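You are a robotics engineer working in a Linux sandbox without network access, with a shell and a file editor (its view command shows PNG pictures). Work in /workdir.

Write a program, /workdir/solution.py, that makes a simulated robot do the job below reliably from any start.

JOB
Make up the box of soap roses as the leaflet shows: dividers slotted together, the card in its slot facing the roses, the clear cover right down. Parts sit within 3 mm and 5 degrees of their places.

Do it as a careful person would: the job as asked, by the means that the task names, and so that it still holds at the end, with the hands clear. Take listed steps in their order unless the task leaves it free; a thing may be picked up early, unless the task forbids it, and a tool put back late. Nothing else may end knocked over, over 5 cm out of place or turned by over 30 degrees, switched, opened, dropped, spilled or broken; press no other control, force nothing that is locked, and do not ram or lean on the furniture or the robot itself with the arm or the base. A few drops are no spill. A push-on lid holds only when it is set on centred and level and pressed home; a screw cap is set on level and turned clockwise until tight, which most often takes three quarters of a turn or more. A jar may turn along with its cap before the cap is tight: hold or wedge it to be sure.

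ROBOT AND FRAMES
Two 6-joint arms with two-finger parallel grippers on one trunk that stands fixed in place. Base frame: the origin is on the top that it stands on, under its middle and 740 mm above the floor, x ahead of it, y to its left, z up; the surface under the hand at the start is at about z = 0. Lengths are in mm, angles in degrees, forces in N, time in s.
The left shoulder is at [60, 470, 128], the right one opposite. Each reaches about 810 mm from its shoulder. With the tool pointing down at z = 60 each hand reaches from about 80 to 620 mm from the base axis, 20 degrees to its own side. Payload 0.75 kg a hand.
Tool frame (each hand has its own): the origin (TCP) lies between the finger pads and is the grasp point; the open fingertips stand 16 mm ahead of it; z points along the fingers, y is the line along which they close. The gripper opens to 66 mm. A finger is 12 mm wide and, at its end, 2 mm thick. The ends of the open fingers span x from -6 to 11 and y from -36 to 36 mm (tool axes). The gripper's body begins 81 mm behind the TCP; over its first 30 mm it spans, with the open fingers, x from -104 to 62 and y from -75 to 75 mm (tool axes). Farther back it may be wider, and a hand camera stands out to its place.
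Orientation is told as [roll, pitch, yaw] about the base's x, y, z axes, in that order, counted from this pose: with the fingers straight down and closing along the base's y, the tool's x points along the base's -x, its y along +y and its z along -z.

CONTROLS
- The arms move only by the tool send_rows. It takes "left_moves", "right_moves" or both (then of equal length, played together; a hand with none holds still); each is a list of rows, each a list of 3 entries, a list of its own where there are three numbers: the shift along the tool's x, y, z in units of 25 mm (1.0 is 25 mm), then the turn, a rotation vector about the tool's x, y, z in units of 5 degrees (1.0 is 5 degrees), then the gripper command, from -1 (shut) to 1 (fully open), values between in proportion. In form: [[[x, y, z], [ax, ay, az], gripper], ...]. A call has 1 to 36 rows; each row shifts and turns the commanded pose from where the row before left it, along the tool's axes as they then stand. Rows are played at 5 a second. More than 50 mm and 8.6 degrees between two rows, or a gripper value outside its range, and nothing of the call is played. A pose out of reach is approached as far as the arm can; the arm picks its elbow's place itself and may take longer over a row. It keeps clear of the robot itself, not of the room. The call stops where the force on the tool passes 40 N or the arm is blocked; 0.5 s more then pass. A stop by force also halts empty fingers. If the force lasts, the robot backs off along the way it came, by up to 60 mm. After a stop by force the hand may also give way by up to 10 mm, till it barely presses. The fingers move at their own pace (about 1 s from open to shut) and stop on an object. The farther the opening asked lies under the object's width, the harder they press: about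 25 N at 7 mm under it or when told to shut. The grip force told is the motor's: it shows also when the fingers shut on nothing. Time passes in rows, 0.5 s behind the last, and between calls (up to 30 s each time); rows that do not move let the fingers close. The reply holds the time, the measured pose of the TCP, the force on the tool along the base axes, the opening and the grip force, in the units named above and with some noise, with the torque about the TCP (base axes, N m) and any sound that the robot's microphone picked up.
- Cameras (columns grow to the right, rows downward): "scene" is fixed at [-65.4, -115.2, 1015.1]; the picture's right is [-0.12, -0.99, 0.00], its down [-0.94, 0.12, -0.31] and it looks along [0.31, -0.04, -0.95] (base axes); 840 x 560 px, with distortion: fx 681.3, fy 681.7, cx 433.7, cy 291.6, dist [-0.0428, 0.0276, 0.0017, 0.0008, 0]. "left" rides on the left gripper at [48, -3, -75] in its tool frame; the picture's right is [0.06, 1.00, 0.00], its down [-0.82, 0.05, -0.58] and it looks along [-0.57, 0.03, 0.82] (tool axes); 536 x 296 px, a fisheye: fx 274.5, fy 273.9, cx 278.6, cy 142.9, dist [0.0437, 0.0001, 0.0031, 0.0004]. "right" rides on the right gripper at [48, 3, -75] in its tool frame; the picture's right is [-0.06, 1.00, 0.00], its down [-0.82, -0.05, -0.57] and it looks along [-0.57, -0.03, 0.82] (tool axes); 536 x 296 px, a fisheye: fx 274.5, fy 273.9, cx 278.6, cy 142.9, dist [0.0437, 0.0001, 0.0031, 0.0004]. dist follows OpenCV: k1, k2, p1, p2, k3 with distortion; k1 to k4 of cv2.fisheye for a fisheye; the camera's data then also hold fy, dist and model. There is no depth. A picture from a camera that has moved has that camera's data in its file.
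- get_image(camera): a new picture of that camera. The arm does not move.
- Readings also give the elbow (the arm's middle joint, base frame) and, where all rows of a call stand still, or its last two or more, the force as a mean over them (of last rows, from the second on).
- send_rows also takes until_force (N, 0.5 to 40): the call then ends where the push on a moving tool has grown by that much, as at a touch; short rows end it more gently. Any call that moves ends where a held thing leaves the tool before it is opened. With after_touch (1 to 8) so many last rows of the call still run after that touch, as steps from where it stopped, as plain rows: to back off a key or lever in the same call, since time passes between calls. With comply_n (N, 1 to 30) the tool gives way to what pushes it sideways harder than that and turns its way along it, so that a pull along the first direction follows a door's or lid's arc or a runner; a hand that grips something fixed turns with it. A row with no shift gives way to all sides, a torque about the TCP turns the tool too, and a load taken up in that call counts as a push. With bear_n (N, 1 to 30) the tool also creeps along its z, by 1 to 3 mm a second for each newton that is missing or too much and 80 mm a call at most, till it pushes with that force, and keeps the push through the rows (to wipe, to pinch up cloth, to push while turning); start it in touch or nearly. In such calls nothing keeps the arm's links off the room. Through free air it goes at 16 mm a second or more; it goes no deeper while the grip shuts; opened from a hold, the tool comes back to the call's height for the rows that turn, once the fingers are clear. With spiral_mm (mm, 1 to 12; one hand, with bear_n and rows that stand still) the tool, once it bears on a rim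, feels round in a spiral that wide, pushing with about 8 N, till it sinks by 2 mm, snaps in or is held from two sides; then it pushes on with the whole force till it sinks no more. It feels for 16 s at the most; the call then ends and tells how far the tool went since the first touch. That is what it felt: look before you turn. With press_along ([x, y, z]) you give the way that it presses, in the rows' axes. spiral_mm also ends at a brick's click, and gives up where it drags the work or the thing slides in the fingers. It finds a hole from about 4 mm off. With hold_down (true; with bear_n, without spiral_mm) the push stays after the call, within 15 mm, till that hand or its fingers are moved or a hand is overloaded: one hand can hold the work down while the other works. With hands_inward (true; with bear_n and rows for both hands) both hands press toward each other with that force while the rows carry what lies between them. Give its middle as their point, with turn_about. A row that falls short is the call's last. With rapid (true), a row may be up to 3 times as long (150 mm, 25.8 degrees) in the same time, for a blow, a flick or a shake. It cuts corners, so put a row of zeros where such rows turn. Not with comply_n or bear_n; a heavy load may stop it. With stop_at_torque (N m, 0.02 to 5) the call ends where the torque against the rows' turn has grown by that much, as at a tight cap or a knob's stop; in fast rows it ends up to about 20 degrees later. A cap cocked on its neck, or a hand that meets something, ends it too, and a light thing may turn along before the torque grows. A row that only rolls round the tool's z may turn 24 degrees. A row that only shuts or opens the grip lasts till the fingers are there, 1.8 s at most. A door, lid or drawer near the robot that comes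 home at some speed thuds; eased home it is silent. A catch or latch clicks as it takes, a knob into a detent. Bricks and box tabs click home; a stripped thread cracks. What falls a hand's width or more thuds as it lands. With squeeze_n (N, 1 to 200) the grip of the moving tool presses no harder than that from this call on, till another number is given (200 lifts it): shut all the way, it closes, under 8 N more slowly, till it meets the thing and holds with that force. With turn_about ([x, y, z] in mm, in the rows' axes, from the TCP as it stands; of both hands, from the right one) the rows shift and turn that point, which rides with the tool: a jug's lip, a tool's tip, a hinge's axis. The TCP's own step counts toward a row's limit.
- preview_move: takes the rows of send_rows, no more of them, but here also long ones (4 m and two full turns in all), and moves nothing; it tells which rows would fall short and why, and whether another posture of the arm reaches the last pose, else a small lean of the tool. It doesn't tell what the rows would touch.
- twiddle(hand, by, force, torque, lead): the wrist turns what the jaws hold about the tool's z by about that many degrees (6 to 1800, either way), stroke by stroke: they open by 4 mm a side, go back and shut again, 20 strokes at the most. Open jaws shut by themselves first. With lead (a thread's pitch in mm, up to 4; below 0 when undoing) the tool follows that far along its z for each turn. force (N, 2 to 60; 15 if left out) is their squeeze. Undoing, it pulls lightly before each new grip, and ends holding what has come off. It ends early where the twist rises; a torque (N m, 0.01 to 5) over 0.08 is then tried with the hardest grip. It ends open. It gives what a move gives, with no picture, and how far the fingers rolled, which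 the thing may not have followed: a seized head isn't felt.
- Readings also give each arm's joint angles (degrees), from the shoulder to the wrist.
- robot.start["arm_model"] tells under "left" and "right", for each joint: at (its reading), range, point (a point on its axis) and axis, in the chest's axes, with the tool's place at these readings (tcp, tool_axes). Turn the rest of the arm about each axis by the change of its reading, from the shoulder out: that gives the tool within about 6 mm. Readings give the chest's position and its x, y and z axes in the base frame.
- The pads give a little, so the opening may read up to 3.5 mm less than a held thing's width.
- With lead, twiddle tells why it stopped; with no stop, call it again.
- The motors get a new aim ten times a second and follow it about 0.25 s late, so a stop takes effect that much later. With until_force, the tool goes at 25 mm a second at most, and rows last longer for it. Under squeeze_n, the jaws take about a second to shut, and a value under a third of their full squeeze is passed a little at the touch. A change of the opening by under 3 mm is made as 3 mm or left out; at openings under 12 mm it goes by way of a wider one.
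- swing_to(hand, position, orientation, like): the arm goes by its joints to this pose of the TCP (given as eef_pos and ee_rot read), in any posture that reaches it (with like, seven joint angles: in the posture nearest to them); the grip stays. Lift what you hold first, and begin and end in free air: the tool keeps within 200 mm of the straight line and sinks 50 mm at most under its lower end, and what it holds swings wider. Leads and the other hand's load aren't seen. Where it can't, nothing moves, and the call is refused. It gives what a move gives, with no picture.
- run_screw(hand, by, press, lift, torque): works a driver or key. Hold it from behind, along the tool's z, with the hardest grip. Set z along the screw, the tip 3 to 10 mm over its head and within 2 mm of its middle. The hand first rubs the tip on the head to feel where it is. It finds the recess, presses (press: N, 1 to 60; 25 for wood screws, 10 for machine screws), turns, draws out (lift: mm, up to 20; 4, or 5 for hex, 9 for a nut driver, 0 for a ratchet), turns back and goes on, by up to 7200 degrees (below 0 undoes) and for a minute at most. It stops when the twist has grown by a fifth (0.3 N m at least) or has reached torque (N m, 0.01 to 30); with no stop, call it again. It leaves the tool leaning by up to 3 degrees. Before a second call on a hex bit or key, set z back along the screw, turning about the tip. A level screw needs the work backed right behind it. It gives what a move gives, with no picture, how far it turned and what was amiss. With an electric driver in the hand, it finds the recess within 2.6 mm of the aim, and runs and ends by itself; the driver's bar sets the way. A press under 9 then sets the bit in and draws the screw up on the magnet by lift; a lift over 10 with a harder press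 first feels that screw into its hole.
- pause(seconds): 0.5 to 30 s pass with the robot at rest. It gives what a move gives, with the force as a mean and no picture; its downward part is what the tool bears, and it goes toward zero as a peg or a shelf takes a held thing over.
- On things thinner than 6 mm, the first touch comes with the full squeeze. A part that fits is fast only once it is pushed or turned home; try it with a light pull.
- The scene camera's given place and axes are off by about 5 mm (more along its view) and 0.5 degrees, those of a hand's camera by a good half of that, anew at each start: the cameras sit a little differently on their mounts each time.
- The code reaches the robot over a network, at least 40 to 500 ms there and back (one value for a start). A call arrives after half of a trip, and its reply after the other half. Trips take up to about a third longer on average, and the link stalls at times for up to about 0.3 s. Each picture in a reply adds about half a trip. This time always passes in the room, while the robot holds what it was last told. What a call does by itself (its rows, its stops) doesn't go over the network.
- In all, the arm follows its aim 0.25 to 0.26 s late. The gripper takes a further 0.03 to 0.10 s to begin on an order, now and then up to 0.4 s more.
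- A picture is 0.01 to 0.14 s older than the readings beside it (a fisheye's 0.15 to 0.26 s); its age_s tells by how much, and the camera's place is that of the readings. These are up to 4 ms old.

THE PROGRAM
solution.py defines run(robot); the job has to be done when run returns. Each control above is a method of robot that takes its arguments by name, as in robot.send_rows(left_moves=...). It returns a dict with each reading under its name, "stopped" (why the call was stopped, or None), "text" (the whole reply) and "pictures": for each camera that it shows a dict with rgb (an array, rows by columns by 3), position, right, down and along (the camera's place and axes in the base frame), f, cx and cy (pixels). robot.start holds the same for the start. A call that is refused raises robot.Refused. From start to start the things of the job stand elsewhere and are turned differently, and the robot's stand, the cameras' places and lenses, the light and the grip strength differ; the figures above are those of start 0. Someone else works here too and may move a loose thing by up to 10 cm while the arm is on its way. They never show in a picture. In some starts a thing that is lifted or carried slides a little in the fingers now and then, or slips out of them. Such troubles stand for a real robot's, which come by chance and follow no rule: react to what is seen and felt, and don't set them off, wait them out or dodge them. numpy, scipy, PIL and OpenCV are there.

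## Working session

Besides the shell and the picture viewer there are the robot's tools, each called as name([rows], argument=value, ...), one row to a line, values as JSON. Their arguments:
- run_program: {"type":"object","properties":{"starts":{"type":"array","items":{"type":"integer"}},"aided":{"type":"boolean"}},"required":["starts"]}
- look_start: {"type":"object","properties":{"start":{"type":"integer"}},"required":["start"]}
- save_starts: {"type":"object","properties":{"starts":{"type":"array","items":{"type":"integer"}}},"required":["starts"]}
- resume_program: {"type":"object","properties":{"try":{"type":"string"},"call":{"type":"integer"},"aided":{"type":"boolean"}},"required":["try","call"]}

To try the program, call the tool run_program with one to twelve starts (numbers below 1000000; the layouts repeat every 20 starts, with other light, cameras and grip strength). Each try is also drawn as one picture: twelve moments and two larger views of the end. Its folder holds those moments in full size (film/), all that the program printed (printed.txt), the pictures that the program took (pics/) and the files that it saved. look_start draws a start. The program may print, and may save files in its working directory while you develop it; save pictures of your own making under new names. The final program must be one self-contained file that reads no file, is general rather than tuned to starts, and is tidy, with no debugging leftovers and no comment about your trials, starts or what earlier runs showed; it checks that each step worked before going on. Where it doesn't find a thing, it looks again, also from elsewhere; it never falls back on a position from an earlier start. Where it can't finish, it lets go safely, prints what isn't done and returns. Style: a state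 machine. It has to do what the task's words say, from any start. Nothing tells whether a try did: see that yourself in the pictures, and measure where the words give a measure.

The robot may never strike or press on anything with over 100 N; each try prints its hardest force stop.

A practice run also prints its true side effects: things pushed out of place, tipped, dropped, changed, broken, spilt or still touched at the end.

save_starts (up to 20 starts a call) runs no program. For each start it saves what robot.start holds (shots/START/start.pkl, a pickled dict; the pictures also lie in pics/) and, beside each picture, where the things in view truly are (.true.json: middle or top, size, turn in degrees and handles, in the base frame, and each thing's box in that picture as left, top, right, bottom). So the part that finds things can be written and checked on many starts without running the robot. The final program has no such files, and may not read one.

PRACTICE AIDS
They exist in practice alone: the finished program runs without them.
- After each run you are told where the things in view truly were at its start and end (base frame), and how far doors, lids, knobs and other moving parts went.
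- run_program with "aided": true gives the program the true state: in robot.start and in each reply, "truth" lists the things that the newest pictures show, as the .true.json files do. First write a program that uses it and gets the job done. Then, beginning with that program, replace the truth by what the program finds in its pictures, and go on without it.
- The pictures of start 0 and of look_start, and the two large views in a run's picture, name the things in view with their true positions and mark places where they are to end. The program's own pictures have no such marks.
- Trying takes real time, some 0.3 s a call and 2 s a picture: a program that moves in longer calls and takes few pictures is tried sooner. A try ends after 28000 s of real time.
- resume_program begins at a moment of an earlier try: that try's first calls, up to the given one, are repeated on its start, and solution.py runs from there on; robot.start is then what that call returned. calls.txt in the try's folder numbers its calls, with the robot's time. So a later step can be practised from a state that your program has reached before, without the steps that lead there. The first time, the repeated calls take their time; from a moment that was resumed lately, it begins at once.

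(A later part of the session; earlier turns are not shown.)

```bash
cd /workdir; cat src/j_job.py
```

```text
# ---------------------------------------------------------------- the job

TOLERANCE = 3.0
MOST_TROUBLES = 7       # with one part
MOST_CORRECTIONS = 3
NUDGE = STANDING * 1.0  # how far the tray may be pushed as a part goes in


def slack(name):
    """How a part may shift and turn in the fingers."""
    if is_rose(name):
        return np.r_[0.6, 0.6, 3, 0, 0, 0]
    return np.r_[2, 0.5, 2, 0.8, 3, 0.8] if name == "cover" else np.r_[2, 0.5, 2, 1.5, 3, 0.6]


def play(name):
    """How a part may shift and turn as it is let go."""
    if is_rose(name):
        return np.r_[2, 2, 0.1, 0, 0, 0]
    if name == "card":
        return np.r_[1.5, 1, 0.1, 2, 0.1, 0.7]
    return np.r_[1, 1, 2, 1, 1, 0.7] if name == "cover" else np.r_[1, 1, 2, 2, 1.5, 0.7]


class Job(Planner):
    """The state machine: each state is a method that returns the next state."""

    def __init__(self, robot):
        super().__init__(robot)
        self.refused = robot.Refused
        self.seats = {}         # the parts that are in, with their seats
        self.task = None
        self.watchers = []      # the arms whose cameras look at the seat
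        self.tray_lost = True
        self.last_seen = []     # where the missing parts last were
        self.troubles, self.corrections = collections.Counter(), collections.Counter()
        self.flaws = set()      # the parts that could not be brought near enough to their seats
        self.trouble = None

    def run(self):
        state = self.search
        while state:
            say("==", state.__name__)  #D
            try:
                state = state()
            except (Trouble, self.refused) as trouble:
                self.trouble = trouble
                say("!!", trouble)  #D
                state = self.recover

    @property
    def handling(self):
        return HANDLING[KIND[self.task.name]]

    @property
    def waiting(self):
        return [name for name in KIND if name not in self.seats]

    # ------------------------------------------------------------ states

    def search(self):
        """Finds the tray and whatever part is missing."""
        self.unknown = TALLEST
        if self.tray_lost:
            self.find_tray()
            self.tray_lost = False
        if any(self.held(hand) for hand in HANDS):
            self.unknown = BOARD_TOP + 10
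            return self.carry if self.task.direct else self.relay
        if self.missing():
            self.survey(self.last_seen)
        if not self.clips:
            self.inspect("right", "long divider")
            T = self.standing("long divider")
            self.board = T @ turn(z=180 * (T[0, 1] < 0))
            self.clips = [(self.world.pose(name), SHAPES[name]) for name in KIND
                          if not is_rose(name) and name != "cover"]
        self.last_seen, self.unknown = [], BOARD_TOP + 10
        return self.choose

    def choose(self):
        """Settles on the next part, its seat, the hand and the grip."""
        if not self.waiting:
            return self.finish
        kind = KIND[self.waiting[0]]
        names = [name for name in self.waiting if KIND[name] == kind]
        seats = [seat for seat in STEPS[kind][1] if not any(seat is taken for taken in self.seats.values())]
        for name in names:
            if self.world.holders[name] == "tray":
                place = self.world.grip(name)[:2, 3]
                names, seats = [name], [min(seats, key=lambda seat: norm(seat[:2, 3] - place))]
                break
        self.unrest = min(3, max(self.troubles[name] for name in names))
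        self.task = self.plan(names, seats)
        return self.pick

    def pick(self):
        """Grips the part and lifts it."""
        world, task, handling, name = self.world, self.task, self.handling, self.task.name
        arm = self.take_turn(task.hand)
        self.inspect(task.hand, name)
        opening = self.approach(name)
        _, spin = self.stance(arm, self.gauge(arm, [name]), self.standing(name), handling, task.grip, opening)
        if spin is None:
            raise Trouble(f"the {name} cannot be gripped as planned")

        def target(height):
            return raised(self.standing(name) @ spin @ task.grip, height)

        arm.jaws = opening
        self.travel(arm, target(HOVER))
        if self.confirm([arm.picture()], name, STANDING * 0.5) is False:
            raise Lost(name)
        report("before grip", world, name)  #D
        arm.move(target(20), speed=GENTLE)
        arm.settle(target(20), within=1.0)
        self.lower(arm, target, (9, 0), free=True)
        arm.settle(target(0), within=1.5, tries=3)
        say("at grip", arm.miss(target(0)))  #D
        arm.set_jaws(0, squeeze_n=handling.squeeze)
        say("shut", arm.opening, arm.miss(target(0)))  #D
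        if not handling.holds(arm.opening):
            self.withdraw(arm, opening)
            raise Lost(name)
        off = twist(task.grip @ inverse(arm.tool) @ self.standing(name) @ spin)
        world.put(name, inverse(task.grip) @ pose6(off * (1, 0, 1, 0, 1, 0)), slack(name) * 0.4, task.hand)
        world.fixtures.discard(name)
        self.lift(arm, 25)
        self.confirm([arm.picture()], name)
        report("lifted", world, name)  #D
        return self.carry if task.direct else self.relay

    def relay(self):
        """Sets a rose down where the other hand can take it."""
        task = self.task
        arm = self.take_turn(task.hand)
        T = self.relay_place(task)
        say("relay at", T[:3, 3])  #D
        self.set_down(arm, T)
        return self.choose

    def carry(self):
        """Brings the part over its seat, and has the other camera watch."""
        task, handling, name = self.task, self.handling, self.task.name
        arm = self.take_turn(task.hand)
        _, spin = self.stance(arm, self.gauge(arm, load=False), self.world.pose("tray") @ task.seat, handling,
                              task.grip, handling.release)
        if spin is None:
            raise OutOfReach(f"the {name} cannot be brought to its seat")
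        task.end = task.seat @ spin
        self.travel(arm, self.over_seat(80 if name == "cover" else handling.entry + 22))
        self.watchers = [arm] if is_rose(name) else [*self.watch(arm), arm]
        self.sight(slack(name))
        return self.line_up

    def line_up(self):
        """Lines the part up just over the mouth of its seat."""
        name, arm = self.task.name, self.arms[self.task.hand]
        foot, entry = self.world.grip(name)[:3, 3], self.handling.entry
        arm.move(self.over_seat(entry + 9), speed=GENTLE)
        arm.settle(self.over_seat(entry + 9), foot, 1.0, 3)
        self.sight(slack(name) * 0.3)
        self.lower(arm, self.over_seat, [entry + 3], free=True)
        arm.settle(self.over_seat(entry + 3), foot)
        return self.set_in if is_rose(name) else self.slide_in

    def set_in(self):
        """Stands a rose in the middle of its cell."""
        name, arm = self.task.name, self.arms[self.task.hand]
        foot = self.world.grip(name)[:3, 3]
        self.lower(arm, self.over_seat, (22, 13, 5), free=True)
        arm.settle(self.over_seat(4), foot, 0.6, 4)
        for height in (0, -2.5):
            self.lower(arm, self.over_seat, [height])
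            if arm.miss(self.over_seat(0), foot)[2] < 2:
                break
        place = apply(inverse(self.world.pose("tray")), self.world.pose(name)[:3, 3])
        report("release", self.world, name)  #D
        self.world.put(name, pose((*place[:2], FLOOR)), play(name) * 0.3, "tray")
        self.withdraw(arm, self.handling.release)
        return self.check

    def slide_in(self):
        """Lowers a part along its guides, and lets go when it is seen to be down; the card drops home."""
        name, arm = self.task.name, self.arms[self.task.hand]
        foot, heights = self.world.grip(name)[:3, 3], np.linspace(self.handling.entry - 2, -1, 6)
        self.lower(arm, self.over_seat, heights[:3])
        self.sight(slack(name) * 0.5, NUDGE, self.watchers[:1])
        if self.misfit(name, raised(self.task.end, heights[2])) > 7.5:
            raise Trouble(f"the {name} has caught on an edge")
        self.lower(arm, self.over_seat, heights[3:5])
        for depth in (0,) if name == "card" else (1, 3.5, 6):
            self.lower(arm, self.over_seat, [-depth])
            if arm.miss(self.over_seat(0), foot)[2] < 0.7:
                break
        self.sight(slack(name) * 0.5, NUDGE)
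        if self.misfit(name, self.task.end) > 5:
            raise Trouble(f"the {name} does not go right down")
        T = self.task.end if name == "card" else inverse(self.world.pose("tray")) @ self.world.pose(name)
        self.world.put(name, T, play(name), "tray")
        self.withdraw(arm, self.handling.release)
        return self.check

    def check(self):
        """Measures how the part sits now that it is free; the card has to be seen face on for that."""
        task, name = self.task, self.task.name
        self.arms[task.hand].set_jaws(FULL_OPENING)
        try:
            self.sight(play(name) * (0.5 if is_rose(name) else 1), NUDGE)
            sure = name != "card"
        except Lost:
            sure = False
        if not sure:
            self.inspect(task.hand, name)
        if self.sits(name, task.end, 2.6 if is_rose(name) else 3.2):
            self.seats[name] = task.seat
            if "divider" in name:
                self.world.fixtures.add(name)
        return self.review if self.waiting == ["cover"] and name != "cover" else self.choose

    def review(self):
        """Measures all the roses once more before the cover goes on."""
        centre = self.spot("tray")
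        pictures = [look(nearer_hand(centre), centre, 240, 0) for look in (self.view, self.second_view)]
        self.track(pictures, "tray", NUDGE)
        for name in filter(is_rose, KIND):
            if self.confirm(pictures, name, play(name) * 0.4) is False:
                raise Lost(name)
            report("review", self.world, name)  #D
            if not self.sits(name, self.seats[name], 2.0 + 0.25 * self.corrections[name]):
                del self.seats[name]
        return self.choose

    def recover(self):
        """Backs off after a trouble, and notes what has to be looked for."""
        name = self.task.name if self.task else None
        self.troubles[name] += 1
        self.unrest = min(3, self.troubles[name])
        lost = [self.trouble.name] if isinstance(self.trouble, Lost) else []
        arm = self.arms[self.task.hand] if self.task else None
        if arm and self.held(arm.hand):
            lost = [other for other in lost if other != name] if self.handling.holds(arm.opening) else [name]
        for other in lost:
            if other == "tray":
                self.tray_lost = True
            else:
                self.last_seen.append(self.spot(other) * (1, 1, 0))
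                self.world.forget(other)
                self.seats.pop(other, None)
        if arm and arm.tool[2, 3] < 150:
            with contextlib.suppress(Trouble, self.refused):
                self.lift(arm, 30)
        return self.search if self.troubles[name] < MOST_TROUBLES else self.finish

    def finish(self):
        """Puts down what is still in a hand, takes the hands away, and tells what is not done."""
        for hand, arm in self.arms.items():
            with contextlib.suppress(Trouble, self.refused):
                if self.held(hand):
                    self.put_aside(self.take_turn(hand))
        for hand in HANDS:
            with contextlib.suppress(Trouble, self.refused):
                self.park(hand)
        for name in self.flaws:
            print(f"Not done: the {name} does not sit exactly in its place.")
        if self.waiting:
            print(f"Not done: {', '.join(self.waiting)} ({self.trouble}).")
        elif not self.flaws:
            print("The box is made up.")

    # ------------------------------------------------------------ measuring

    def inspect(self, hand, name):
        """Measures a part from close by, and again from other sides while that leaves a doubt."""
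        seated, tried, thing, there = self.world.holders[name] == "tray", [], name, None
        while there is None and len(tried) < 3:
            picture = self.close_up(hand, name, self.world.pose(name), tried)
            tried.append(heading(self.arms[hand].tool @ DOWN))
            thing, there = "tray", not seated or self.confirm([picture], "tray", NUDGE)
            if there:
                thing, there = name, self.confirm([picture], name, play(name) if seated else STANDING * 2)
        if not there:
            raise Lost(thing)

    def track(self, pictures, name, shift):
        if not self.confirm(pictures, name, shift):
            raise Lost(name)

    def sight(self, shift, tray_shift=NUDGE * 0.3, arms=None):
        """Measures the tray and the task's part afresh."""
        pictures = [arm.picture() for arm in arms or self.watchers]
        self.track(pictures, "tray", tray_shift)
        self.track(pictures, self.task.name, shift)
        report("sight", self.world, self.task.name)  #D

    def watch(self, arm):
        """Brings the other hand's camera to where it sees the part go in, if there is such a place."""
        watcher, T = self.arms[OTHER[arm.hand]], self.world.pose("tray") @ self.task.seat
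        point = apply(T, middle(self.task.name) + (0, 0, 15))
        way = point - watcher.chain.shoulder
        yaws = np.degrees(np.arctan2(way[1], way[0])) + np.arange(-70, 71, 10)
        for least in (30, 15):
            with contextlib.suppress(OutOfReach):
                self.aim_camera(watcher, point, 300, 60, yaws[np.abs(wrap(yaws - heading(T), 180)) > least], 15)
                return [watcher]
        return []

    def misfit(self, name, seat):
        """How far a part's ends are from a seat in the tray; the ways in which it is not guided count most."""
        T = inverse(self.world.pose("tray")) @ self.world.pose(name)
        if is_rose(name):
            return norm((T - seat)[:2, 3])
        ends = lattice((-SHAPES[name].length / 2, SHAPES[name].length / 2), [0], [29 * (name == "card")])
        weights = {"cover": (0.4, 0.4, 1), "card": (1.8, 0.7, 1)}.get(name, 1)
        return norm((apply(T, ends) - apply(seat, ends)) * weights).max()

    def sits(self, name, seat, limit):
        """Whether a part is to stay as it is: it is within the limit of its seat, or cannot be taken up again."""
        misfit = self.misfit(name, seat)
        say("misfit", name, misfit)  #D
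        self.flaws.discard(name)
        if misfit > limit and self.corrections[name] < MOST_CORRECTIONS:
            with contextlib.suppress(OutOfReach):
                self.plan([name], [seat])
                self.corrections[name] += 1
                return False
        if misfit > max(limit, TOLERANCE):
            self.flaws.add(name)
        return True

    # ------------------------------------------------------------ moving a part

    def over_seat(self, height):
        """The tool's pose that holds the task's part so high above its seat."""
        return self.world.pose("tray") @ raised(self.task.end, height) @ inverse(self.world.grip(self.task.name))

    @staticmethod
    def lower(arm, target, heights, free=False):
        for height in heights:
            stopped = arm.move(target(height), speed=SLOW, free=free)
            say("down", height, arm.miss(target(height))[:3].round(1))  #D
            if stopped or arm.miss(target(height))[2] > 10:
                raise Trouble(f"the {arm.hand} hand is held up on its way down")

    def lift(self, arm, height, speed=SLOW):
        T = self.above(arm, arm.tool, arm.tool[2, 3] + height, np.inf)
        if T is None or arm.move(T, speed=speed, free=speed > SLOW):
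            raise Trouble(f"the {arm.hand} hand did not come up freely")

    def withdraw(self, arm, opening):
        arm.set_jaws(opening)
        self.lift(arm, 12)
        self.lift(arm, 35, GENTLE)

    def set_down(self, arm, T):
        name = self.held(arm.hand)
        down = T @ inverse(self.world.grip(name))
        self.travel(arm, raised(down, 25))
        self.lower(arm, lambda height: raised(down, height), (12, 4, -2))
        self.world.put(name, T, doubt(name))
        self.withdraw(arm, HANDLING[KIND[name]].approach)

    def put_aside(self, arm):
        """Sets what the hand holds on the roomiest part of the board that it reaches."""
        name = self.held(arm.hand)
        grid, room = self.free_places(name)
        gap = self.gauge(arm, load=False)
        for point in grid[np.argsort(-room)[:400:8]]:
            _, spin = self.stance(arm, gap, pose(point), self.handling, self.task.grip, self.handling.approach)
            if spin is not None:
                return self.set_down(arm, pose(point) @ spin)
        raise OutOfReach(f"there is no place to put the {name} down")


def run(robot):
    Job(robot).run()
```

```bash
cd /workdir; cat src/a_geometry.py src/b_models.py
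```

```text
"""Makes up the box of soap roses: dividers, card, roses and cover, in the leaflet's order.

The arms' readings are off by degrees, so every hand-camera picture is fitted to edge models of
the fingers and the parts. One Kalman filter holds the arms' errors and the parts' poses.
Lengths are in mm and angles in degrees; a pose is a 4 x 4 matrix.
"""
import collections
import contextlib
import copy
import itertools
from dataclasses import dataclass

import cv2
import numpy as np
from scipy.ndimage import map_coordinates

HANDS = ("left", "right")
OTHER = {"left": "right", "right": "left"}


class Trouble(Exception):
    """A step did not work out as planned."""


class OutOfReach(Trouble):
    """An arm cannot get to where it is wanted."""


class Lost(Trouble):
    """A thing is not where it should be."""

    def __init__(self, name):
        super().__init__(f"the {name} is not where it should be")
        self.name = name


# ---------------------------------------------------------------- poses

def pose(shift=(0, 0, 0), turn=(0, 0, 0)):
    T = np.eye(4)
    T[:3, :3] = cv2.Rodrigues(np.radians(np.array(turn, float)))[0]
    T[:3, 3] = shift
    return T


def pose6(v):
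    return pose(v[:3], v[3:6])


def turn(x=0.0, y=0.0, z=0.0):
    return pose(turn=(0, 0, z)) @ pose(turn=(0, y, 0)) @ pose(turn=(x, 0, 0))


def inverse(T):
    U = np.eye(4)
    U[:3, :3] = T[:3, :3].T
    U[:3, 3] = -T[:3, :3].T @ T[:3, 3]
    return U


def apply(T, points):
    return np.asarray(points, float) @ T[:3, :3].T + T[:3, 3]


def rotation_vector(R):
    v = np.array([R[2, 1] - R[1, 2], R[0, 2] - R[2, 0], R[1, 0] - R[0, 1]]) / 2
    sine, cosine = np.linalg.norm(v), (R[0, 0] + R[1, 1] + R[2, 2] - 1) / 2
    if cosine < -0.99:
        return np.degrees(cv2.Rodrigues(np.ascontiguousarray(R[:3, :3]))[0].ravel())
    return np.degrees(v * np.arctan2(sine, cosine) / max(sine, 1e-12))


def twist(T):
    return np.r_[T[:3, 3], rotation_vector(T)]


def difference(A, B):
    """The shift and the turn, along the base axes, that take pose B to pose A."""
    return np.r_[A[:3, 3] - B[:3, 3], rotation_vector(A[:3, :3] @ B[:3, :3].T)]


def between(A, B, share):
    d = difference(B, A) * share
    T = pose(turn=d[3:]) @ A
    T[:3, 3] = A[:3, 3] + d[:3]
    return T


def raised(T, height):
    return pose((0, 0, height)) @ T


def heading(T):
    return np.degrees(np.arctan2(T[1, 0], T[0, 0]))


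def wrap(angle, period=360.0):
    return (angle + period / 2) % period - period / 2


def unit(v):
    return v / np.maximum(np.linalg.norm(v, axis=-1, keepdims=True), 1e-12)


def norm(v):
    return np.linalg.norm(v, axis=-1)


def lattice(*axes):
    return np.stack(np.meshgrid(*axes, indexing="ij"), -1).reshape(-1, len(axes)).astype(float)


def circle(radius, z, count=12):
    angles = np.arange(count) * 2 * np.pi / count
    return np.c_[radius * np.cos(angles), radius * np.sin(angles), np.full(count, z)]


DOWN = np.diag([-1.0, 1.0, -1.0, 1.0])


def tool_pose(position, yaw=0.0, lean=0.0):
    """The tool pointing down, its camera looking towards yaw, leant so that it points ahead."""
    return pose(position) @ turn(y=-lean, z=yaw) @ DOWN


def read_pose(reply, hand):
    return pose(reply[hand + "_eef_pos"]) @ turn(*reply[hand + "_ee_rot"]) @ DOWN


def frame_of(origin, axes):
    u, _, v = np.linalg.svd(np.transpose(axes))
    T = pose(origin)
    T[:3, :3] = u @ v
    return T


def camera_pose(data):
    return frame_of(data["position"], [data["right"], data["down"], data["along"]])


class Chain:
    """An arm's six joints as the robot describes them."""
    JOINTS = [0, 1, 3, 4, 5, 6]

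    def __init__(self, start, hand):
        model = start["arm_model"][hand]
        chest = frame_of(start["chest position"], start["chest axes"])
        self.zero = np.array(model["at"])[self.JOINTS]
        self.limits = np.array(model["range"])[self.JOINTS]
        self.points = apply(chest, np.array(model["point"])[self.JOINTS])
        self.axes = unit(np.array(model["axis"])[self.JOINTS] @ chest[:3, :3].T)
        self.tool = chest @ frame_of(model["tcp"], model["tool_axes"])
        self.shoulder = self.points[1]
        self.mount = inverse(read_pose(start, hand)) @ camera_pose(start["pictures"][hand])

    def frames(self, q):
        """The tool's pose, and each joint's axis and a point on it."""
        T, axes, points = np.eye(4), np.empty((6, 3)), np.empty((6, 3))
        for j, angle in enumerate(q - self.zero):
            axes[j] = T[:3, :3] @ self.axes[j]
            points[j] = T[:3, :3] @ self.points[j] + T[:3, 3]
            step = pose(turn=self.axes[j] * angle)
            step[:3, 3] = self.points[j] - step[:3, :3] @ self.points[j]
            T = T @ step
        return T @ self.tool, axes, points

    def forward(self, q):
        return self.frames(q)[0]

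    def jacobian(self, q):
        T, axes, points = self.frames(q)
        return T, np.r_[np.radians(np.cross(axes, T[:3, 3] - points)).T, axes.T]

    def solve(self, T, q):
        """The joint angles near q that give the pose T, or None."""
        q = np.array(q, float)
        for _ in range(25):
            now, J = self.jacobian(q)
            error = difference(T, now)
            if np.abs(error).max() < 2e-3:
                return q
            step = np.linalg.solve(J.T @ J + 1e-4 * np.eye(6), J.T @ error)
            q += step * min(1.0, 20 / np.abs(step).max())
        return None

    def reach(self, T):
        """The joint angles that give the pose T with the elbow up, or None."""
        q = self.zero.copy()
        for j, vector in ((0, lambda U: U[:3, 3] - self.shoulder), (5, lambda U: U[:3, 0])):
            now, axes, _ = self.frames(q)
            a, b = (np.cross(axes[j], vector(U)) for U in (now, T))
            q[j] += np.degrees(np.arctan2(np.cross(a, b) @ axes[j], a @ b))
        q = self.solve(T, q)
        return None if q is None else wrap(q)

    def leverage(self, q):
        """The hand's lever about each joint, in units of the forearm's length."""
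        T, axes, points = self.frames(q)
        arms = apply(T, (0, 0, -90)) - points
        return (arms[:, 0] * axes[:, 1] - arms[:, 1] * axes[:, 0]) / 300


# ---------------------------------------------------------------- the things and their shapes

class Shape:
    """Boxes that make up a thing, and sample points on the edges that may show as its outline."""
    roughness = 0.0

    def __init__(self, colour):
        self.colour = colour
        self.boxes, self.colours = np.empty((0, 6)), np.empty(0, "U6")
        self.points, self.tangents, self.tints = np.empty((0, 3)), np.empty((0, 3)), np.empty(0, "U6")

    def box(self, a, b, colour=None):
        self.boxes = np.vstack([self.boxes, np.r_[np.minimum(a, b), np.maximum(a, b)]])
        self.colours = np.append(self.colours, colour or self.colour)

    def edge(self, a, b, step=4.0, colour=None):
        a, b = np.array(a, float), np.array(b, float)
        count = max(1, round(norm(b - a) / step))
        shares = (np.arange(count) + 0.5) / count
        self.points = np.vstack([self.points, a + shares[:, None] * (b - a)])
        self.tangents = np.vstack([self.tangents, np.tile(unit(b - a), (count, 1))])
        self.tints = np.append(self.tints, [colour or self.colour] * count)

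    def ring(self, x, front, back, z, step=4.0, colour=None):
        corners = [(-x, front, z), (x, front, z), (x, back, z), (-x, back, z)]
        for a, b in zip(corners, corners[1:] + corners[:1]):
            self.edge(a, b, step, colour)

    def samples(self, eye):
        return self.points, self.tangents, self.tints

    def refine(self, points):
        """Where sample points truly lie."""
        return points

    def hit(self, eye, rays, through="clear"):
        """For each ray, the distance to the first box that it meets, and that box's colour."""
        solid = self.colours != through
        boxes, colours = self.boxes[solid], self.colours[solid]
        with np.errstate(divide="ignore", invalid="ignore"):
            a, b = (boxes[:, :3] - eye) / rays[:, None], (boxes[:, 3:] - eye) / rays[:, None]
        enter, leave = np.minimum(a, b).max(2), np.maximum(a, b).min(2)
        enter[(enter > leave) | (enter < 0)] = np.inf
        return enter.min(1), colours[enter.argmin(1)]

    def distance(self, points):
        """How far each point is from the thing; below 0 inside it."""
        out = np.maximum(self.boxes[:, :3] - points[:, None], points[:, None] - self.boxes[:, 3:])
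        return (norm(np.maximum(out, 0)) + np.minimum(out.max(2), 0)).min(1)

    def underside(self):
        low, high = self.boxes[:, :3].min(0), self.boxes[:, 3:].max(0)
        return lattice(np.linspace(low[0], high[0], 9), np.linspace(low[1], high[1], 5), [low[2]])


class Rose:
    """A rose's petals show as a ball, which is flat on top and flares a little under that."""
    middle, radius, roughness = np.array([0.0, 0.0, 27.0]), 23.1, 1.6
    rises = (-0.6, -0.3, -0.1, 0.1, 0.35, 0.5, 0.7, 0.8, 0.9)
    bulges = {"pink": (0.3, -0.6, -0.1, 0.5, 1.2, 0.3, -1.2, -2.3, -3.8),
              "purple": (0.1, -0.8, -0.9, -0.3, 0.4, -0.3, -1.2, -2.2, -4.0)}

    def __init__(self, colour):
        self.colour = colour

    def refine(self, points):
        outward = unit(points - self.middle)
        return points + outward * np.interp(outward[:, 2:], self.rises, self.bulges[self.colour])

    def samples(self, eye):
        sight = self.middle - eye
        sine = min(self.radius / norm(sight), 0.99)
        outward = circle(1, 0, 60) @ np.linalg.svd(sight[None])[2][[1, 2, 0]]
        points = self.middle + self.radius * (np.sqrt(1 - sine ** 2) * outward - sine * unit(sight))
        return points, np.cross(unit(sight), outward), np.full(len(points), self.colour)

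    def hit(self, eye, rays):
        sight = self.middle - eye
        along = rays @ sight
        inside = self.radius ** 2 - sight @ sight + along ** 2
        distance = np.where((inside > -1e-6) & (along > 0), along - np.sqrt(np.abs(inside)), np.inf)
        return distance, np.full(len(rays), self.colour)

    def distance(self, points):
        return norm(points - (0, 0, 24)) - self.radius

    def underside(self):
        return circle(18, 0)


# The board's axes: from the middle of the long divider's clips, x along them, y towards the leaflet.
BOARD_TOP, BOARD_LOW, BOARD_HIGH = 9.0, np.array([-330, -240]), np.array([330, 30])
LEAFLET_FOOT, LEAFLET_SLOPE = 47.0, 0.36
TALLEST = 105.0

# The tray's axes: x along its length, y towards the card's pocket, z up from its foot.
INNER, FRONT, BACK, MIDDLE, POCKET = 94.0, -66.0, 60.0, -3.0, 64.0
FLOOR, LEDGE, RIM, PITCH = 10.5, 10.0, 36.0, 63.0
COVER_TOP = 68.8


def tray_shape():
    s = Shape("black")
    s.box((-INNER, FRONT, 1), (INNER, BACK, FLOOR), "cream")
    s.box((-102, -74, 0), (102, 74, LEDGE))
    for x, y, height in ((95.7, 67.8, RIM), (97.0, 69.1, RIM - 4)):
        s.ring(x, -y, y, height)
        for side, face in ((-1, FRONT), (1, BACK)):
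            s.box((-x, face, 0), (x, side * y, height))
            s.box((side * INNER, -y, 0), (side * x, y, height))
    for corner in itertools.product((-x, x), (-y, y)):
        s.edge((*corner, LEDGE + 2), (*corner, RIM - 5))
    for height in (FLOOR, RIM):
        s.ring(INNER, FRONT, BACK, height)
    for height in (0, LEDGE):
        s.ring(102, -74, 74, height, 6.0)
    guides = [((side * INNER, MIDDLE, 0), (-side, 0, 0)) for side in (-1, 1)]
    guides += [((side * PITCH / 2, y, 0), (0, way, 0)) for side in (-1, 1) for y, way in ((FRONT, 1), (BACK, -1))]
    for foot, inward in guides:
        out, across = np.array(inward) * 4.0, np.cross(inward, (0, 0, 1))
        low, high = np.array([0, 0, FLOOR]), np.array([0, 0, RIM - 8])
        for side in (-1, 1):
            a, b = foot + across * side * 1.5, foot + across * side * 4.8
            s.box(a + low, b + out + high + (0, 0, 3))
            s.edge(a + out + low, b + out + low)
            for p in (a, b):
                s.edge(p + low + out * 0.3, p + out + low, 2.0)
                s.edge(p + out + low, p + out + high, 3.0)
    return s


def plate_shape(colour, length, thickness, height, notches=()):
    """An upright plate along x, with its foot at z = 0; notches are (x, z0, z1)."""
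    s = Shape(colour)
    s.length, s.height = length, height
    x, y = length / 2, thickness / 2
    cuts = [-x] + [n[0] + side * 1.4 for n in notches for side in (-1, 1)] + [x]
    for i, (x0, x1) in enumerate(zip(cuts, cuts[1:])):
        if i % 2:
            _, z0, z1 = notches[i // 2]
            s.box((x0, -y, 0 if z0 else z1), (x1, y, z0 if z0 else height))
            for xe, ye in itertools.product((x0, x1), (-y, y)):
                s.edge((xe, ye, z0 + 3), (xe, ye, z1 - 4), 3.0)
            continue
        s.box((x0, -y, 0), (x1, y, height))
        for ye, z in itertools.product((-y, y), (0, height)):
            s.edge((x0 + 3, ye, z), (x1 - 3, ye, z), 3.0)
    for xe in (-x, x):
        for ye in (-y, y):
            s.edge((xe, ye, 3), (xe, ye, height - 1), 2.0)
        s.edge((xe, -0.3, height), (xe, 0.3, height), 0.2)
    return s


def cover_shape():
    """The clear cover shows by its ribbon, which runs over the top and down both ends, and by its gilt rim."""
    s = Shape("red")
    x, y, top, band, s.length = 100.15, 5.9, COVER_TOP, (-0.4, 4.4), 200
    s.box((-100, -72, 0), (100, 72, top), "clear")
    s.box((-x, -y, top - 0.2), (x, y, top))
    s.box((-37, -17, top), (37, 17, 87), "other")
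    for z in band:
        s.ring(100.1, -72.1, 72.1, z, 7.0, "gold")
    for end in (-1, 1):
        s.box((end * 100.1, -72.1, band[0]), (end * 100, 72.1, band[1]), "gold")
        s.box((-100.1, end * 72.1, band[0]), (100.1, end * 72, band[1]), "gold")
        s.box((end * x, -y, 0), (end * (x - 0.2), y, top))
        s.edge((end * x, 2 - y, top), (end * x, y - 2, top), 1.5)
        for side in (-y, y):
            s.edge((end * 39, side, top), (end * (x - 2), side, top), 2.5)
            s.edge((end * x, side, 4), (end * x, side, top - 2), 3.0)
    return s


def cells(*places):
    return [pose((column * PITCH, MIDDLE + row * 32, FLOOR)) for column, row in places]


# The leaflet's steps: each kind of part, its shape, and its seats in the tray's frame.
STEPS = {
    "long divider": (plate_shape("gold", 187, 2, 28, [(side * PITCH / 2, 14, 28) for side in (-1, 1)]),
                     [pose((0, MIDDLE, FLOOR))]),
    "short divider": (plate_shape("gold", 125, 2, 28, [(0, 0, 14)]),
                      [pose((side * PITCH / 2, MIDDLE, FLOOR), (0, 0, 90)) for side in (-1, 1)]),
    "card": (plate_shape("white", 72, 1, 58), [pose((0, POCKET, FLOOR))]),
    "pink rose": (Rose("pink"), cells((-1, 1), (1, 1), (0, -1))),
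    "purple rose": (Rose("purple"), cells((0, 1), (-1, -1), (1, -1))),
    "cover": (cover_shape(), [pose((0, 0, LEDGE))]),
}
KIND = {f"{kind} {i + 1}" if len(seats) > 1 else kind: kind
        for kind, (_, seats) in STEPS.items() for i in range(len(seats))}
SHAPES = {"tray": tray_shape(), **{name: STEPS[kind][0] for name, kind in KIND.items()}}


# ---------------------------------------------------------------- the hand's shape

FINGER_TIP = np.array([2.6, 0.0, 16.0])
FULL_OPENING = 66.0

# Convex pieces of one finger, with y counted from its inner face.
FINGER_PIECES = (
    [(7.7, 0, 16), (-2.5, 0, 16), (7.7, 1.7, 16), (-2.5, 1.7, 16),
     (17, 4.5, -30.6), (-19.3, 4.7, -30.6), (17, 21.6, -30.6), (-19.3, 21.6, -30.6)],
    [(-19.3, 4.7, -30.6), (-30, 7.7, -60), (-30, 30, -60), (5, 7.7, -62), (5, 30, -62), (10, 21, -30.6)],
    [(23.6, 6, -43), (23.6, 19.5, -43), (25, 23, -50), (24, 24.5, -57), (24, 7, -57), (17, 21.6, -31),
     (12, 26, -60), (12, 7, -60)],
    [(22, 7, -58), (22, 23, -58), (22, 27, -74), (22, 8, -74), (0, 27, -70), (0, 8, -70)])
FINGER_SKIN = np.vstack([np.linspace(FINGER_PIECES[0][:4], FINGER_PIECES[0][4:], 18).reshape(-1, 3),
                         *FINGER_PIECES[1:]])
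BODY_SKIN = np.vstack([lattice(np.linspace(-110, 68, 9), np.linspace(-81, 81, 8), [-75]),
                       lattice([-110, 68], [-81, 0, 81], [-130]), lattice([48, 70], [-24, 0, 24], [-58])])


def hand_points(opening):
    finger = FINGER_SKIN + (0, opening / 2, 0)
    return np.vstack([finger, finger * (1, -1, 1), BODY_SKIN])


def hand_shape():
    """Boxes round a nearly shut hand, as it hides things from the other hand's camera."""
    s = Shape("other")
    s.box((-7, -8, 4), (11, 8, 18))
    s.box((-13, -15, -12), (15, 15, 4))
    s.box((-30, -30, -81), (28, 30, -12))
    s.box((-104, -75, -200), (62, 75, -75))
    return s


HAND_SHAPE = hand_shape()


def finger_edges(opening):
    """Points on the fingers' straight outline edges, their tangents, and the way into the finger."""
    lines = (((5.6, 0.1, 16), (-0.4, 0.1, 16), 5, (0, 1, 0)),
             ((-4.3, 0.63, 10.7), (-25.2, 6.4, -47.3), 24, (0, 1, 0)),
             ((8.2, 2.85, 13.2), (15.2, 17.6, -21.3), 16, (-1, 0, 0)))
    points, tangents, inward = [], [], []
    for side, (a, b, count, into) in itertools.product((-1, 1), lines):
        mirror = np.array([1, side, 1])
        points.append((np.linspace(a, b, count) + (0, opening / 2, 0)) * mirror)
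        tangents.append(np.tile(unit(np.subtract(b, a)) * mirror, (count, 1)))
        inward.append(np.tile(into * mirror, (count, 1)))
    return np.vstack(points), np.vstack(tangents), np.vstack(inward)
```

```bash
cd /workdir; cat src/c_vision.py src/f_arm.py src/g_bench.py
```

```text
# ---------------------------------------------------------------- pictures

def ramp(value, zero, one):
    return np.clip((value - zero) / (one - zero), 0, 1).astype(np.float32)


def spread(image, width):
    return cv2.dilate(image, np.ones((width, width), np.uint8))


def narrow(image, width):
    """How far the image rises above its surroundings in places narrower than the width."""
    return cv2.morphologyEx(image, cv2.MORPH_TOPHAT, np.ones((width, width), np.uint8))


class Picture:
    """A hand camera's picture with its fisheye model and the arm's readings at that time."""

    def __init__(self, data, hand, joints, opening):
        self.hand, self.joints, self.opening = hand, np.array(joints), opening
        self.rgb = np.asarray(data["rgb"], np.float32)
        self.size = np.array(self.rgb.shape[1::-1])
        self.focal = np.array([data["f"], data["fy"]])
        self.centre = np.array([data["cx"], data["cy"]])
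        self.dist = np.asarray(data["dist"], float)
        self.camera = None
        self.free = None
        red, green, blue = np.moveaxis(self.rgb, 2, 0)
        self.level = np.percentile(red[:len(red) // 3], 70)
        logs = np.log(cv2.GaussianBlur(self.rgb, (0, 0), 0.7) + 8)
        warm, yellow = logs[..., 0] - logs[..., 1], logs[..., 1] - logs[..., 2]
        bright, pale = logs[..., 0] - np.log(self.level + 8), logs[..., 1:].mean(2)
        woody = (np.abs(warm - 0.3) < 0.15) & (np.abs(yellow - 0.42) < 0.22) & (bright > -0.7)
        wood = np.median(yellow[woody]) if woody.sum() > 2000 else 0.42
        glare = ramp(self.rgb.min(2), 170, 230)
        self.dazzle = glare - narrow(glare, 7)
        self.channels = {"dark": [-red], "black": [0.6 * blue - red], "white": [(green + 2 * blue) / 3],
                         "gold": [green - np.exp(wood) * blue + 0.35 * self.gleam(green, 13),
                                  0.2 * self.level * narrow(glare, 13)],
                         "red": [red - 1.25 * green, 0.3 * (red - 1.25 * (green - self.gleam(blue, 41)))]}
        self.masks = {
            "gold": ramp(yellow - wood, 0.17, 0.3) * ramp(warm - 0.6 * yellow, 0.05, -0.05),
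            "pink": ramp(warm, 0.16, 0.26) * ramp(warm, 1.1, 0.95) * ramp(yellow, 0.1, 0.0)
            * ramp(warm + yellow, 0.02, 0.12),
            "purple": ramp(yellow, -0.3, -0.45) * ramp(warm + yellow, 0.02, -0.1),
            "red": ramp(warm, 0.65, 0.9) * ramp(warm + yellow, 0.5, 0.7),
            "white": ramp(pale - cv2.GaussianBlur(pale, (0, 0), 16), -0.02, 0.06) * ramp(yellow / wood, 0.85, 0.7)}
        paper = spread(self.masks["white"], 7) * (spread(self.masks["red"], 9) < 0.8)
        self.masks["ink"] = ramp(narrow(warm - yellow, 15), 0.07, 0.16) * paper
        self.masks["script"] = spread(self.masks["ink"], 3)
        self.channels.update({colour: [self.masks[colour] * self.level] for colour in ("pink", "purple")})

    def gleam(self, channel, width):
        """How much brighter than their surroundings narrow things are; a sheen takes their colour away."""
        return np.maximum(narrow(channel, width) - 0.15 * self.level, 0)

    def stretch(self, angle):
        return 1 + angle ** 2 * np.polyval(self.dist[::-1], angle ** 2)

    def project(self, points):
        radius = norm(points[..., :2]) + 1e-9
        angle = np.arctan2(radius, points[..., 2])
        scale = np.minimum(angle, 1.6) * self.stretch(np.minimum(angle, 1.6)) / radius
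        return points[..., :2] * scale[..., None] * self.focal + self.centre

    def rays(self, pixels):
        flat = (np.asarray(pixels, float) - self.centre) / self.focal
        radius = norm(flat) + 1e-9
        angle = radius
        for _ in range(5):
            angle = radius / self.stretch(angle)
        return np.concatenate([flat * (np.sin(angle) / radius)[..., None], np.cos(angle)[..., None]], -1)

    def inside(self, pixels, margin=3):
        return ((pixels >= margin) & (pixels <= self.size - 1 - margin)).all(-1)

    def clear(self, pixels):
        """Which pixels lie in the picture and off the hand's own fingers."""
        column, row = np.moveaxis(np.clip(np.rint(pixels), 0, self.size - 1).astype(int), -1, 0)
        return self.inside(pixels) & self.free[row, column]

    def dazzled(self, pixels):
        """Which pixels lie in a broad glare."""
        return map_coordinates(self.dazzle, pixels.T[::-1], order=1, mode="nearest") > 0.5

    def mask_fingers(self, mount, margin):
        mask = np.zeros(self.rgb.shape[:2], np.uint8)
        for side, piece in itertools.product((-1, 1), FINGER_PIECES):
            corners = (np.array(piece) + (0, self.opening / 2, 0)) * (1, side, 1)
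            filled = np.linspace(corners[:, None], corners[None], 5).reshape(-1, 3)
            pixels = np.rint(self.project(apply(inverse(mount), filled))).astype(np.int32)
            cv2.fillConvexPoly(mask, cv2.convexHull(pixels), 1)
        disc = cv2.getStructuringElement(cv2.MORPH_ELLIPSE, (2 * margin + 1,) * 2)
        self.free = cv2.dilate(mask, disc) == 0

    def pixels(self, points):
        """Where points of the base frame show."""
        return self.project(apply(inverse(self.camera), points))

    def on_plane(self, pixels, z):
        rays = self.rays(pixels) @ self.camera[:3, :3].T
        return self.camera[:3, 3] + rays * ((z - self.camera[2, 3]) / np.minimum(rays[..., 2:], -1e-3))

    def sample(self, points, image=None):
        """The image's values at points of the base frame, and which of these are in sight."""
        pixels = self.pixels(points)
        image = self.rgb if image is None else image
        grid = pixels.astype(np.float32).reshape(-1, pixels.shape[-2], 2)
        values = cv2.remap(image, grid, None, cv2.INTER_LINEAR, borderMode=cv2.BORDER_REPLICATE)
        return values.reshape(pixels.shape[:-1] + image.shape[2:]), self.clear(pixels)

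    def find_edges(self, colour, pixels, normals, reach):
        """Along each normal, which points out of the thing: the offset and the size of the best step."""
        span = np.ceil(np.max(reach)) + 2
        steps = np.arange(-span, span + 0.1, 0.5)
        line = pixels[:, None] + normals[:, None] * steps[:, None]
        along = normals[:, None, ::-1] * (1, -1)
        spots = np.stack([line - along, line, line + along])
        profiles = np.array([map_coordinates(channel, [spots[..., 1], spots[..., 0]], order=1, mode="nearest").mean(0)
                             for channel in self.channels[colour]])
        drop, steps = (profiles[..., :-4] - profiles[..., 4:]).max(0), steps[2:-2]
        before, here, after = drop[:, :-2], drop[:, 1:-1], drop[:, 2:]
        share = steps[1:-1] / np.reshape(reach, (-1, 1))
        peaks = (here >= before) & (here >= after) & (np.abs(share) <= 1)
        merit = np.where(peaks, here * np.exp(-0.4 * share ** 2), 0)
        at = np.arange(len(pixels)), merit.argmax(1)
        bend = np.minimum(before[at] - 2 * here[at] + after[at], -1e-6)
        offset = steps[1:-1][at[1]] + 0.25 * np.clip((before[at] - after[at]) / bend, -1, 1)
        return offset, np.where(merit[at] > 0, here[at], 0) / self.level


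# ---------------------------------------------------------------- moving an arm

DEAD_BAND = np.array([0.2, 0.6, 0.35, 0.15, 0.15, 0.25])
FAST, GENTLE, SLOW = 36.0, 12.0, 3.0     # mm a row at the most


class Arm:
    """Takes the true tool along given poses, making up for the joints' offsets and friction."""

    def __init__(self, robot, world, hand):
        self.robot, self.world, self.hand = robot, world, hand
        self.chain = world.chains[hand]
        self.aim = read_pose(robot.start, hand)
        self.way, self.lag, self.band = np.zeros(6), np.zeros(6), DEAD_BAND
        self.jaws = FULL_OPENING
        self.note(robot.start)

    def note(self, reply):
        """Takes in a reply's readings; an arm at rest creeps, so those of the other one too."""
        for hand in HANDS:
            self.world.read(hand, read_pose(reply, hand), np.array(reply[hand + "_joint angles"])[Chain.JOINTS])
        self.opening = reply[self.hand + "_gripper_width"]

    @property
    def joints(self):
        return self.world.joints[self.hand]

    @property
    def tool(self):
        return self.world.tool(self.hand)

    def posture(self, T):
        """The readings for the true pose T, if the arm holds it with room to spare; else None."""
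        q = self.world.readings_for(self.hand, T)
        if q is None or (q < self.chain.limits[:, 0] + 7).any() or (q > self.chain.limits[:, 1] - 7).any():
            return None
        return q if q[2] > 24 and q[4] > 12 and abs(q[3]) < 80 else None

    def path(self, q, T, speed):
        """Readings along the way from q to the true pose T: straight, and turning as the joints do."""
        end = self.posture(T)
        if end is None:
            raise OutOfReach(f"the {self.hand} hand cannot reach {np.rint(T[:3, 3])}")
        a, b = (self.chain.forward(k)[:3, 3] for k in (q, end))
        turning = np.abs(end - q)[3:].sum() + abs(end[0] - q[0])
        count = int(np.ceil(1.3 * max(norm(b - a) / speed, turning / min(7.0, speed / 2.5)) + 0.01))
        way = []
        for step in np.arange(1, count + 1) / count:
            share = step - 0.3 * np.sin(2 * np.pi * step) / (2 * np.pi)
            mixed = q + share * (end - q)
            U = self.chain.forward(mixed)
            U[:3, 3] = a + share * (b - a)
            straight = self.chain.solve(U, mixed)
            way.append(mixed if straight is None else straight)
        return way

    def move(self, *poses, speed=FAST, rest=1, free=True, **options):
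        """Moves through the poses; returns why the robot stopped on the way, or None."""
        way = [self.joints]
        for T in poses:
            way += self.path(way[-1], T, speed)
        aims = []
        for before, q in zip(way, way[1:]):
            self.way = np.clip(self.way + (q - before) / 0.12, -1, 1)
            aims.append(self.chain.forward(q + self.way * self.band + self.lag))
        stopped = self.play(aims + aims[-1:] * rest, **options)
        if free and not stopped:
            short = np.clip(way[-1] - self.joints, -2, 2)
            self.lag += 0.5 * np.abs(self.way) * short
            self.band = np.clip(self.band + 0.2 * self.way * short, 0.5 * DEAD_BAND, 2 * DEAD_BAND)
        return stopped

    def miss(self, T, point=FINGER_TIP):
        """How far a point of the tool is from where the pose T would have it, and the turn."""
        return np.r_[apply(self.tool, point) - apply(T, point), difference(self.tool, T)[3:]]

    def settle(self, T, point=FINGER_TIP, within=0.7, tries=6):
        """Nudges the arm against its friction till a point of the tool stands where T would have it."""
        for _ in range(tries):
            miss = self.miss(T, point)
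            if norm(miss[:2]) < within and abs(miss[2]) < 2 and norm(miss[3:]) < 0.7:
                break
            self.move(T, speed=SLOW)

    def play(self, aims, **options):
        rows = []
        for aim in aims:
            gap = difference(aim, self.aim)
            count = int(max(norm(gap[:3]) / 48, norm(gap[3:]) / 8.3)) + 1
            for left in range(count, 0, -1):
                step = between(self.aim, aim, 1 / left)
                shift, spin = np.split(twist(inverse(self.aim) @ step), 2)
                rows.append([(shift / 25).tolist(), (spin / 5).tolist(), 2 * self.jaws / FULL_OPENING - 1])
                self.aim = step
        for first in range(0, len(rows), 36):
            reply = self.robot.send_rows(**{self.hand + "_moves": rows[first:first + 36]}, **options)
            self.note(reply)
            if reply["stopped"]:
                self.aim = self.chain.forward(self.joints + self.lag)
                self.way = np.zeros(6)
                return reply["stopped"]
        return None

    def set_jaws(self, opening, rows=2, **options):
        self.jaws = float(np.clip(opening, 0, FULL_OPENING))
        return self.play([self.aim] * rows, **options)

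    def picture(self):
        data = self.robot.get_image(camera=self.hand)["pictures"][self.hand]
        self.world.read(self.hand, camera_pose(data) @ inverse(self.chain.mount), self.joints)
        picture = Picture(data, self.hand, self.joints, self.opening)
        self.world.register(picture)
        return picture


# ---------------------------------------------------------------- moving about the bench

PARKED = {"left": tool_pose((210, 340, 250), -20), "right": tool_pose((240, -430, 260), 20)}
SIGHT = 28.0        # the angle from the tool's axis at which the camera sees most between the fingers
ALL_ROUND = np.arange(0, 360, 30)
MARGIN = 22.0       # the gap to be kept round a travelling hand


class Bench:
    """Moves one arm at a time, clear of all that is known to stand on the bench."""

    def __init__(self, robot):
        self.world = World({hand: Chain(robot.start, hand) for hand in HANDS})
        self.arms = {hand: Arm(robot, self.world, hand) for hand in HANDS}
        self.parked = set()
        self.unknown = TALLEST      # below this height there may be things that the filter does not hold
        self.board = pose((425, 0, BOARD_TOP), (0, 0, -90))     # a safe guess till it has been seen
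        self.clips = []             # the poses and shapes of the plates that stood in the board's clips
        self.unrest = 0.0           # after a trouble, other views and grips than the handiest get their turn
        self.dice = np.random.default_rng(0)

    def before_leaflet(self, points):
        """How far the points are from where the leaflet may lean back behind the board."""
        return LEAFLET_FOOT + LEAFLET_SLOPE * points[:, 2] - apply(inverse(self.board), points)[:, 1]

    def on_board(self, points):
        """How far the points are inside the board's edge."""
        local = apply(inverse(self.board), points)[..., :2]
        return np.minimum(local - BOARD_LOW, BOARD_HIGH - local).min(-1)

    def held(self, hand):
        return next((name for name, holder in self.world.holders.items() if holder == hand), None)

    def open_if_empty(self, arm):
        """Has an empty hand open as it next moves, so that its camera sees between the fingers."""
        if not self.held(arm.hand):
            arm.jaws = FULL_OPENING

    def gauge(self, arm, skip=(), load=True):
        """A function that gives the least gap round the hand for a pose of the tool and an opening."""
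        world, held = self.world, self.held(arm.hand)
        solids = [(inverse(world.pose(name)), SHAPES[name]) for name in world.anchors
                  if name not in skip and name != held]
        solids += [(inverse(world.tool(hand)), HAND_SHAPE) for hand in HANDS if hand not in (arm.hand, *skip)]
        carried = apply(world.grip(held), SHAPES[held].underside()) if held and load else np.empty((0, 3))

        def gap(T, opening):
            points = apply(T, np.r_[hand_points(opening), carried])
            x, y, z = points.T
            gaps = [z - self.unknown, self.before_leaflet(points), np.hypot(x, y) - np.where(z < 90, 55, 32)]
            gaps += [shape.distance(apply(U, points)) for U, shape in solids if norm(apply(U, T[:3, 3])) < 380]
            return min(g.min() for g in gaps)
        return gap

    @staticmethod
    def strain(arm, T):
        """How awkward a pose is for the arm; infinite if it cannot hold it."""
        q = arm.posture(T)
        if q is None:
            return np.inf
        return (np.maximum(0, [(55 - q[2]) / 14, (35 - q[4]) / 12, (abs(q[5]) - 145) / 12]) ** 2).sum()

    def take_turn(self, hand):
        """Parks the other arm, and gives the arm that is to move."""
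        self.park(OTHER[hand])
        return self.arms[hand]

    def park(self, hand):
        if hand not in self.parked:
            self.travel(self.arms[hand], PARKED[hand], least=0)
            self.parked.add(hand)

    @staticmethod
    def above(arm, T, height, limit):
        """T brought up to the height and back to the limit in x, and in towards the shoulder if need be."""
        U = pose((min(0, limit - T[0, 3]), 0, max(0, height - T[2, 3]))) @ T
        inward = unit(arm.chain.shoulder[:2] - U[:2, 3])
        poses = (pose((*inward * back, 0)) @ U for back in range(0, 81, 10))
        return next((V for V in poses if arm.posture(V) is not None), None)

    def route(self, arm, T, least):
        """The lowest way up, across and down that leaves a margin all round, or else the least gap."""
        here, gap, opening = arm.tool, self.gauge(arm), max(arm.opening, arm.jaws)
        if norm(T[:2, 3] - here[:2, 3]) < 12 and norm(difference(T, here)[3:]) < 6:
            return [T]
        routes = []
        for height, limit in itertools.product(range(90, 271, 30), (500, 370)):
            way = [self.above(arm, U, height, x) for U, x in ((here, 500), (here, limit), (T, limit), (T, 500))]
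            if any(U is None for U in way):
                continue
            steps = [arm.posture(way[0])]
            for U in way[1:]:
                steps += arm.path(steps[-1], U, FAST)
            room = min(gap(self.world.tool(arm.hand, q=q), opening) for q in steps)
            if room > MARGIN:
                return way + [T]
            routes.append((room, way + [T]))
        room, way = max(routes, key=lambda route: route[0], default=(-1, None))
        if room < least:
            raise OutOfReach(f"the {arm.hand} hand has no free way to {np.rint(T[:3, 3])}")
        return way

    def travel(self, arm, T, least=5):
        way = self.route(arm, T, least)
        self.parked.discard(arm.hand)
        stopped = arm.move(*[U for U, V in zip(way, way[1:]) if norm(difference(U, V)) > 1], T)
        if stopped:
            raise Trouble(f"the {arm.hand} arm stopped on its way: {stopped}")

    def view_poses(self, arm, point, distance, slant, yaws, margin):
        """Poses from which the camera sees the point at about that slant from the vertical, the handiest first."""
        gap, options = self.gauge(arm), []
        for farther in (0, 50, 110):
            sight = arm.chain.mount[:3, 3] + (distance + farther) * apply(turn(y=-SIGHT), (0, 0, 1))
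            for yaw, extra in itertools.product(yaws, range(-12 * (slant > 30), max(25, 60 - slant), 12)):
                T = tool_pose(point, yaw, slant + extra - SIGHT) @ pose(-sight)
                swing = abs(wrap(heading(T) - heading(arm.tool)))
                cost = self.strain(arm, T) + abs(extra) / 8 + farther / 25 + swing / 120
                options.append((cost + self.unrest * self.dice.uniform(-1, 1), T))
            options.sort(key=lambda option: option[0])
            while options and options[0][0] < (np.inf if farther > 100 else 2 + farther / 25):
                _, T = options.pop(0)
                if gap(T, FULL_OPENING) > margin:
                    yield T

    def aim_camera(self, arm, point, distance, slant, yaws, margin=MARGIN):
        self.open_if_empty(arm)
        for T in itertools.islice(self.view_poses(arm, point, distance, slant, yaws, margin), 10):
            with contextlib.suppress(OutOfReach):
                return self.travel(arm, T, least=8)
        raise OutOfReach(f"the {arm.hand} camera cannot get a view of {np.rint(point)}")
```

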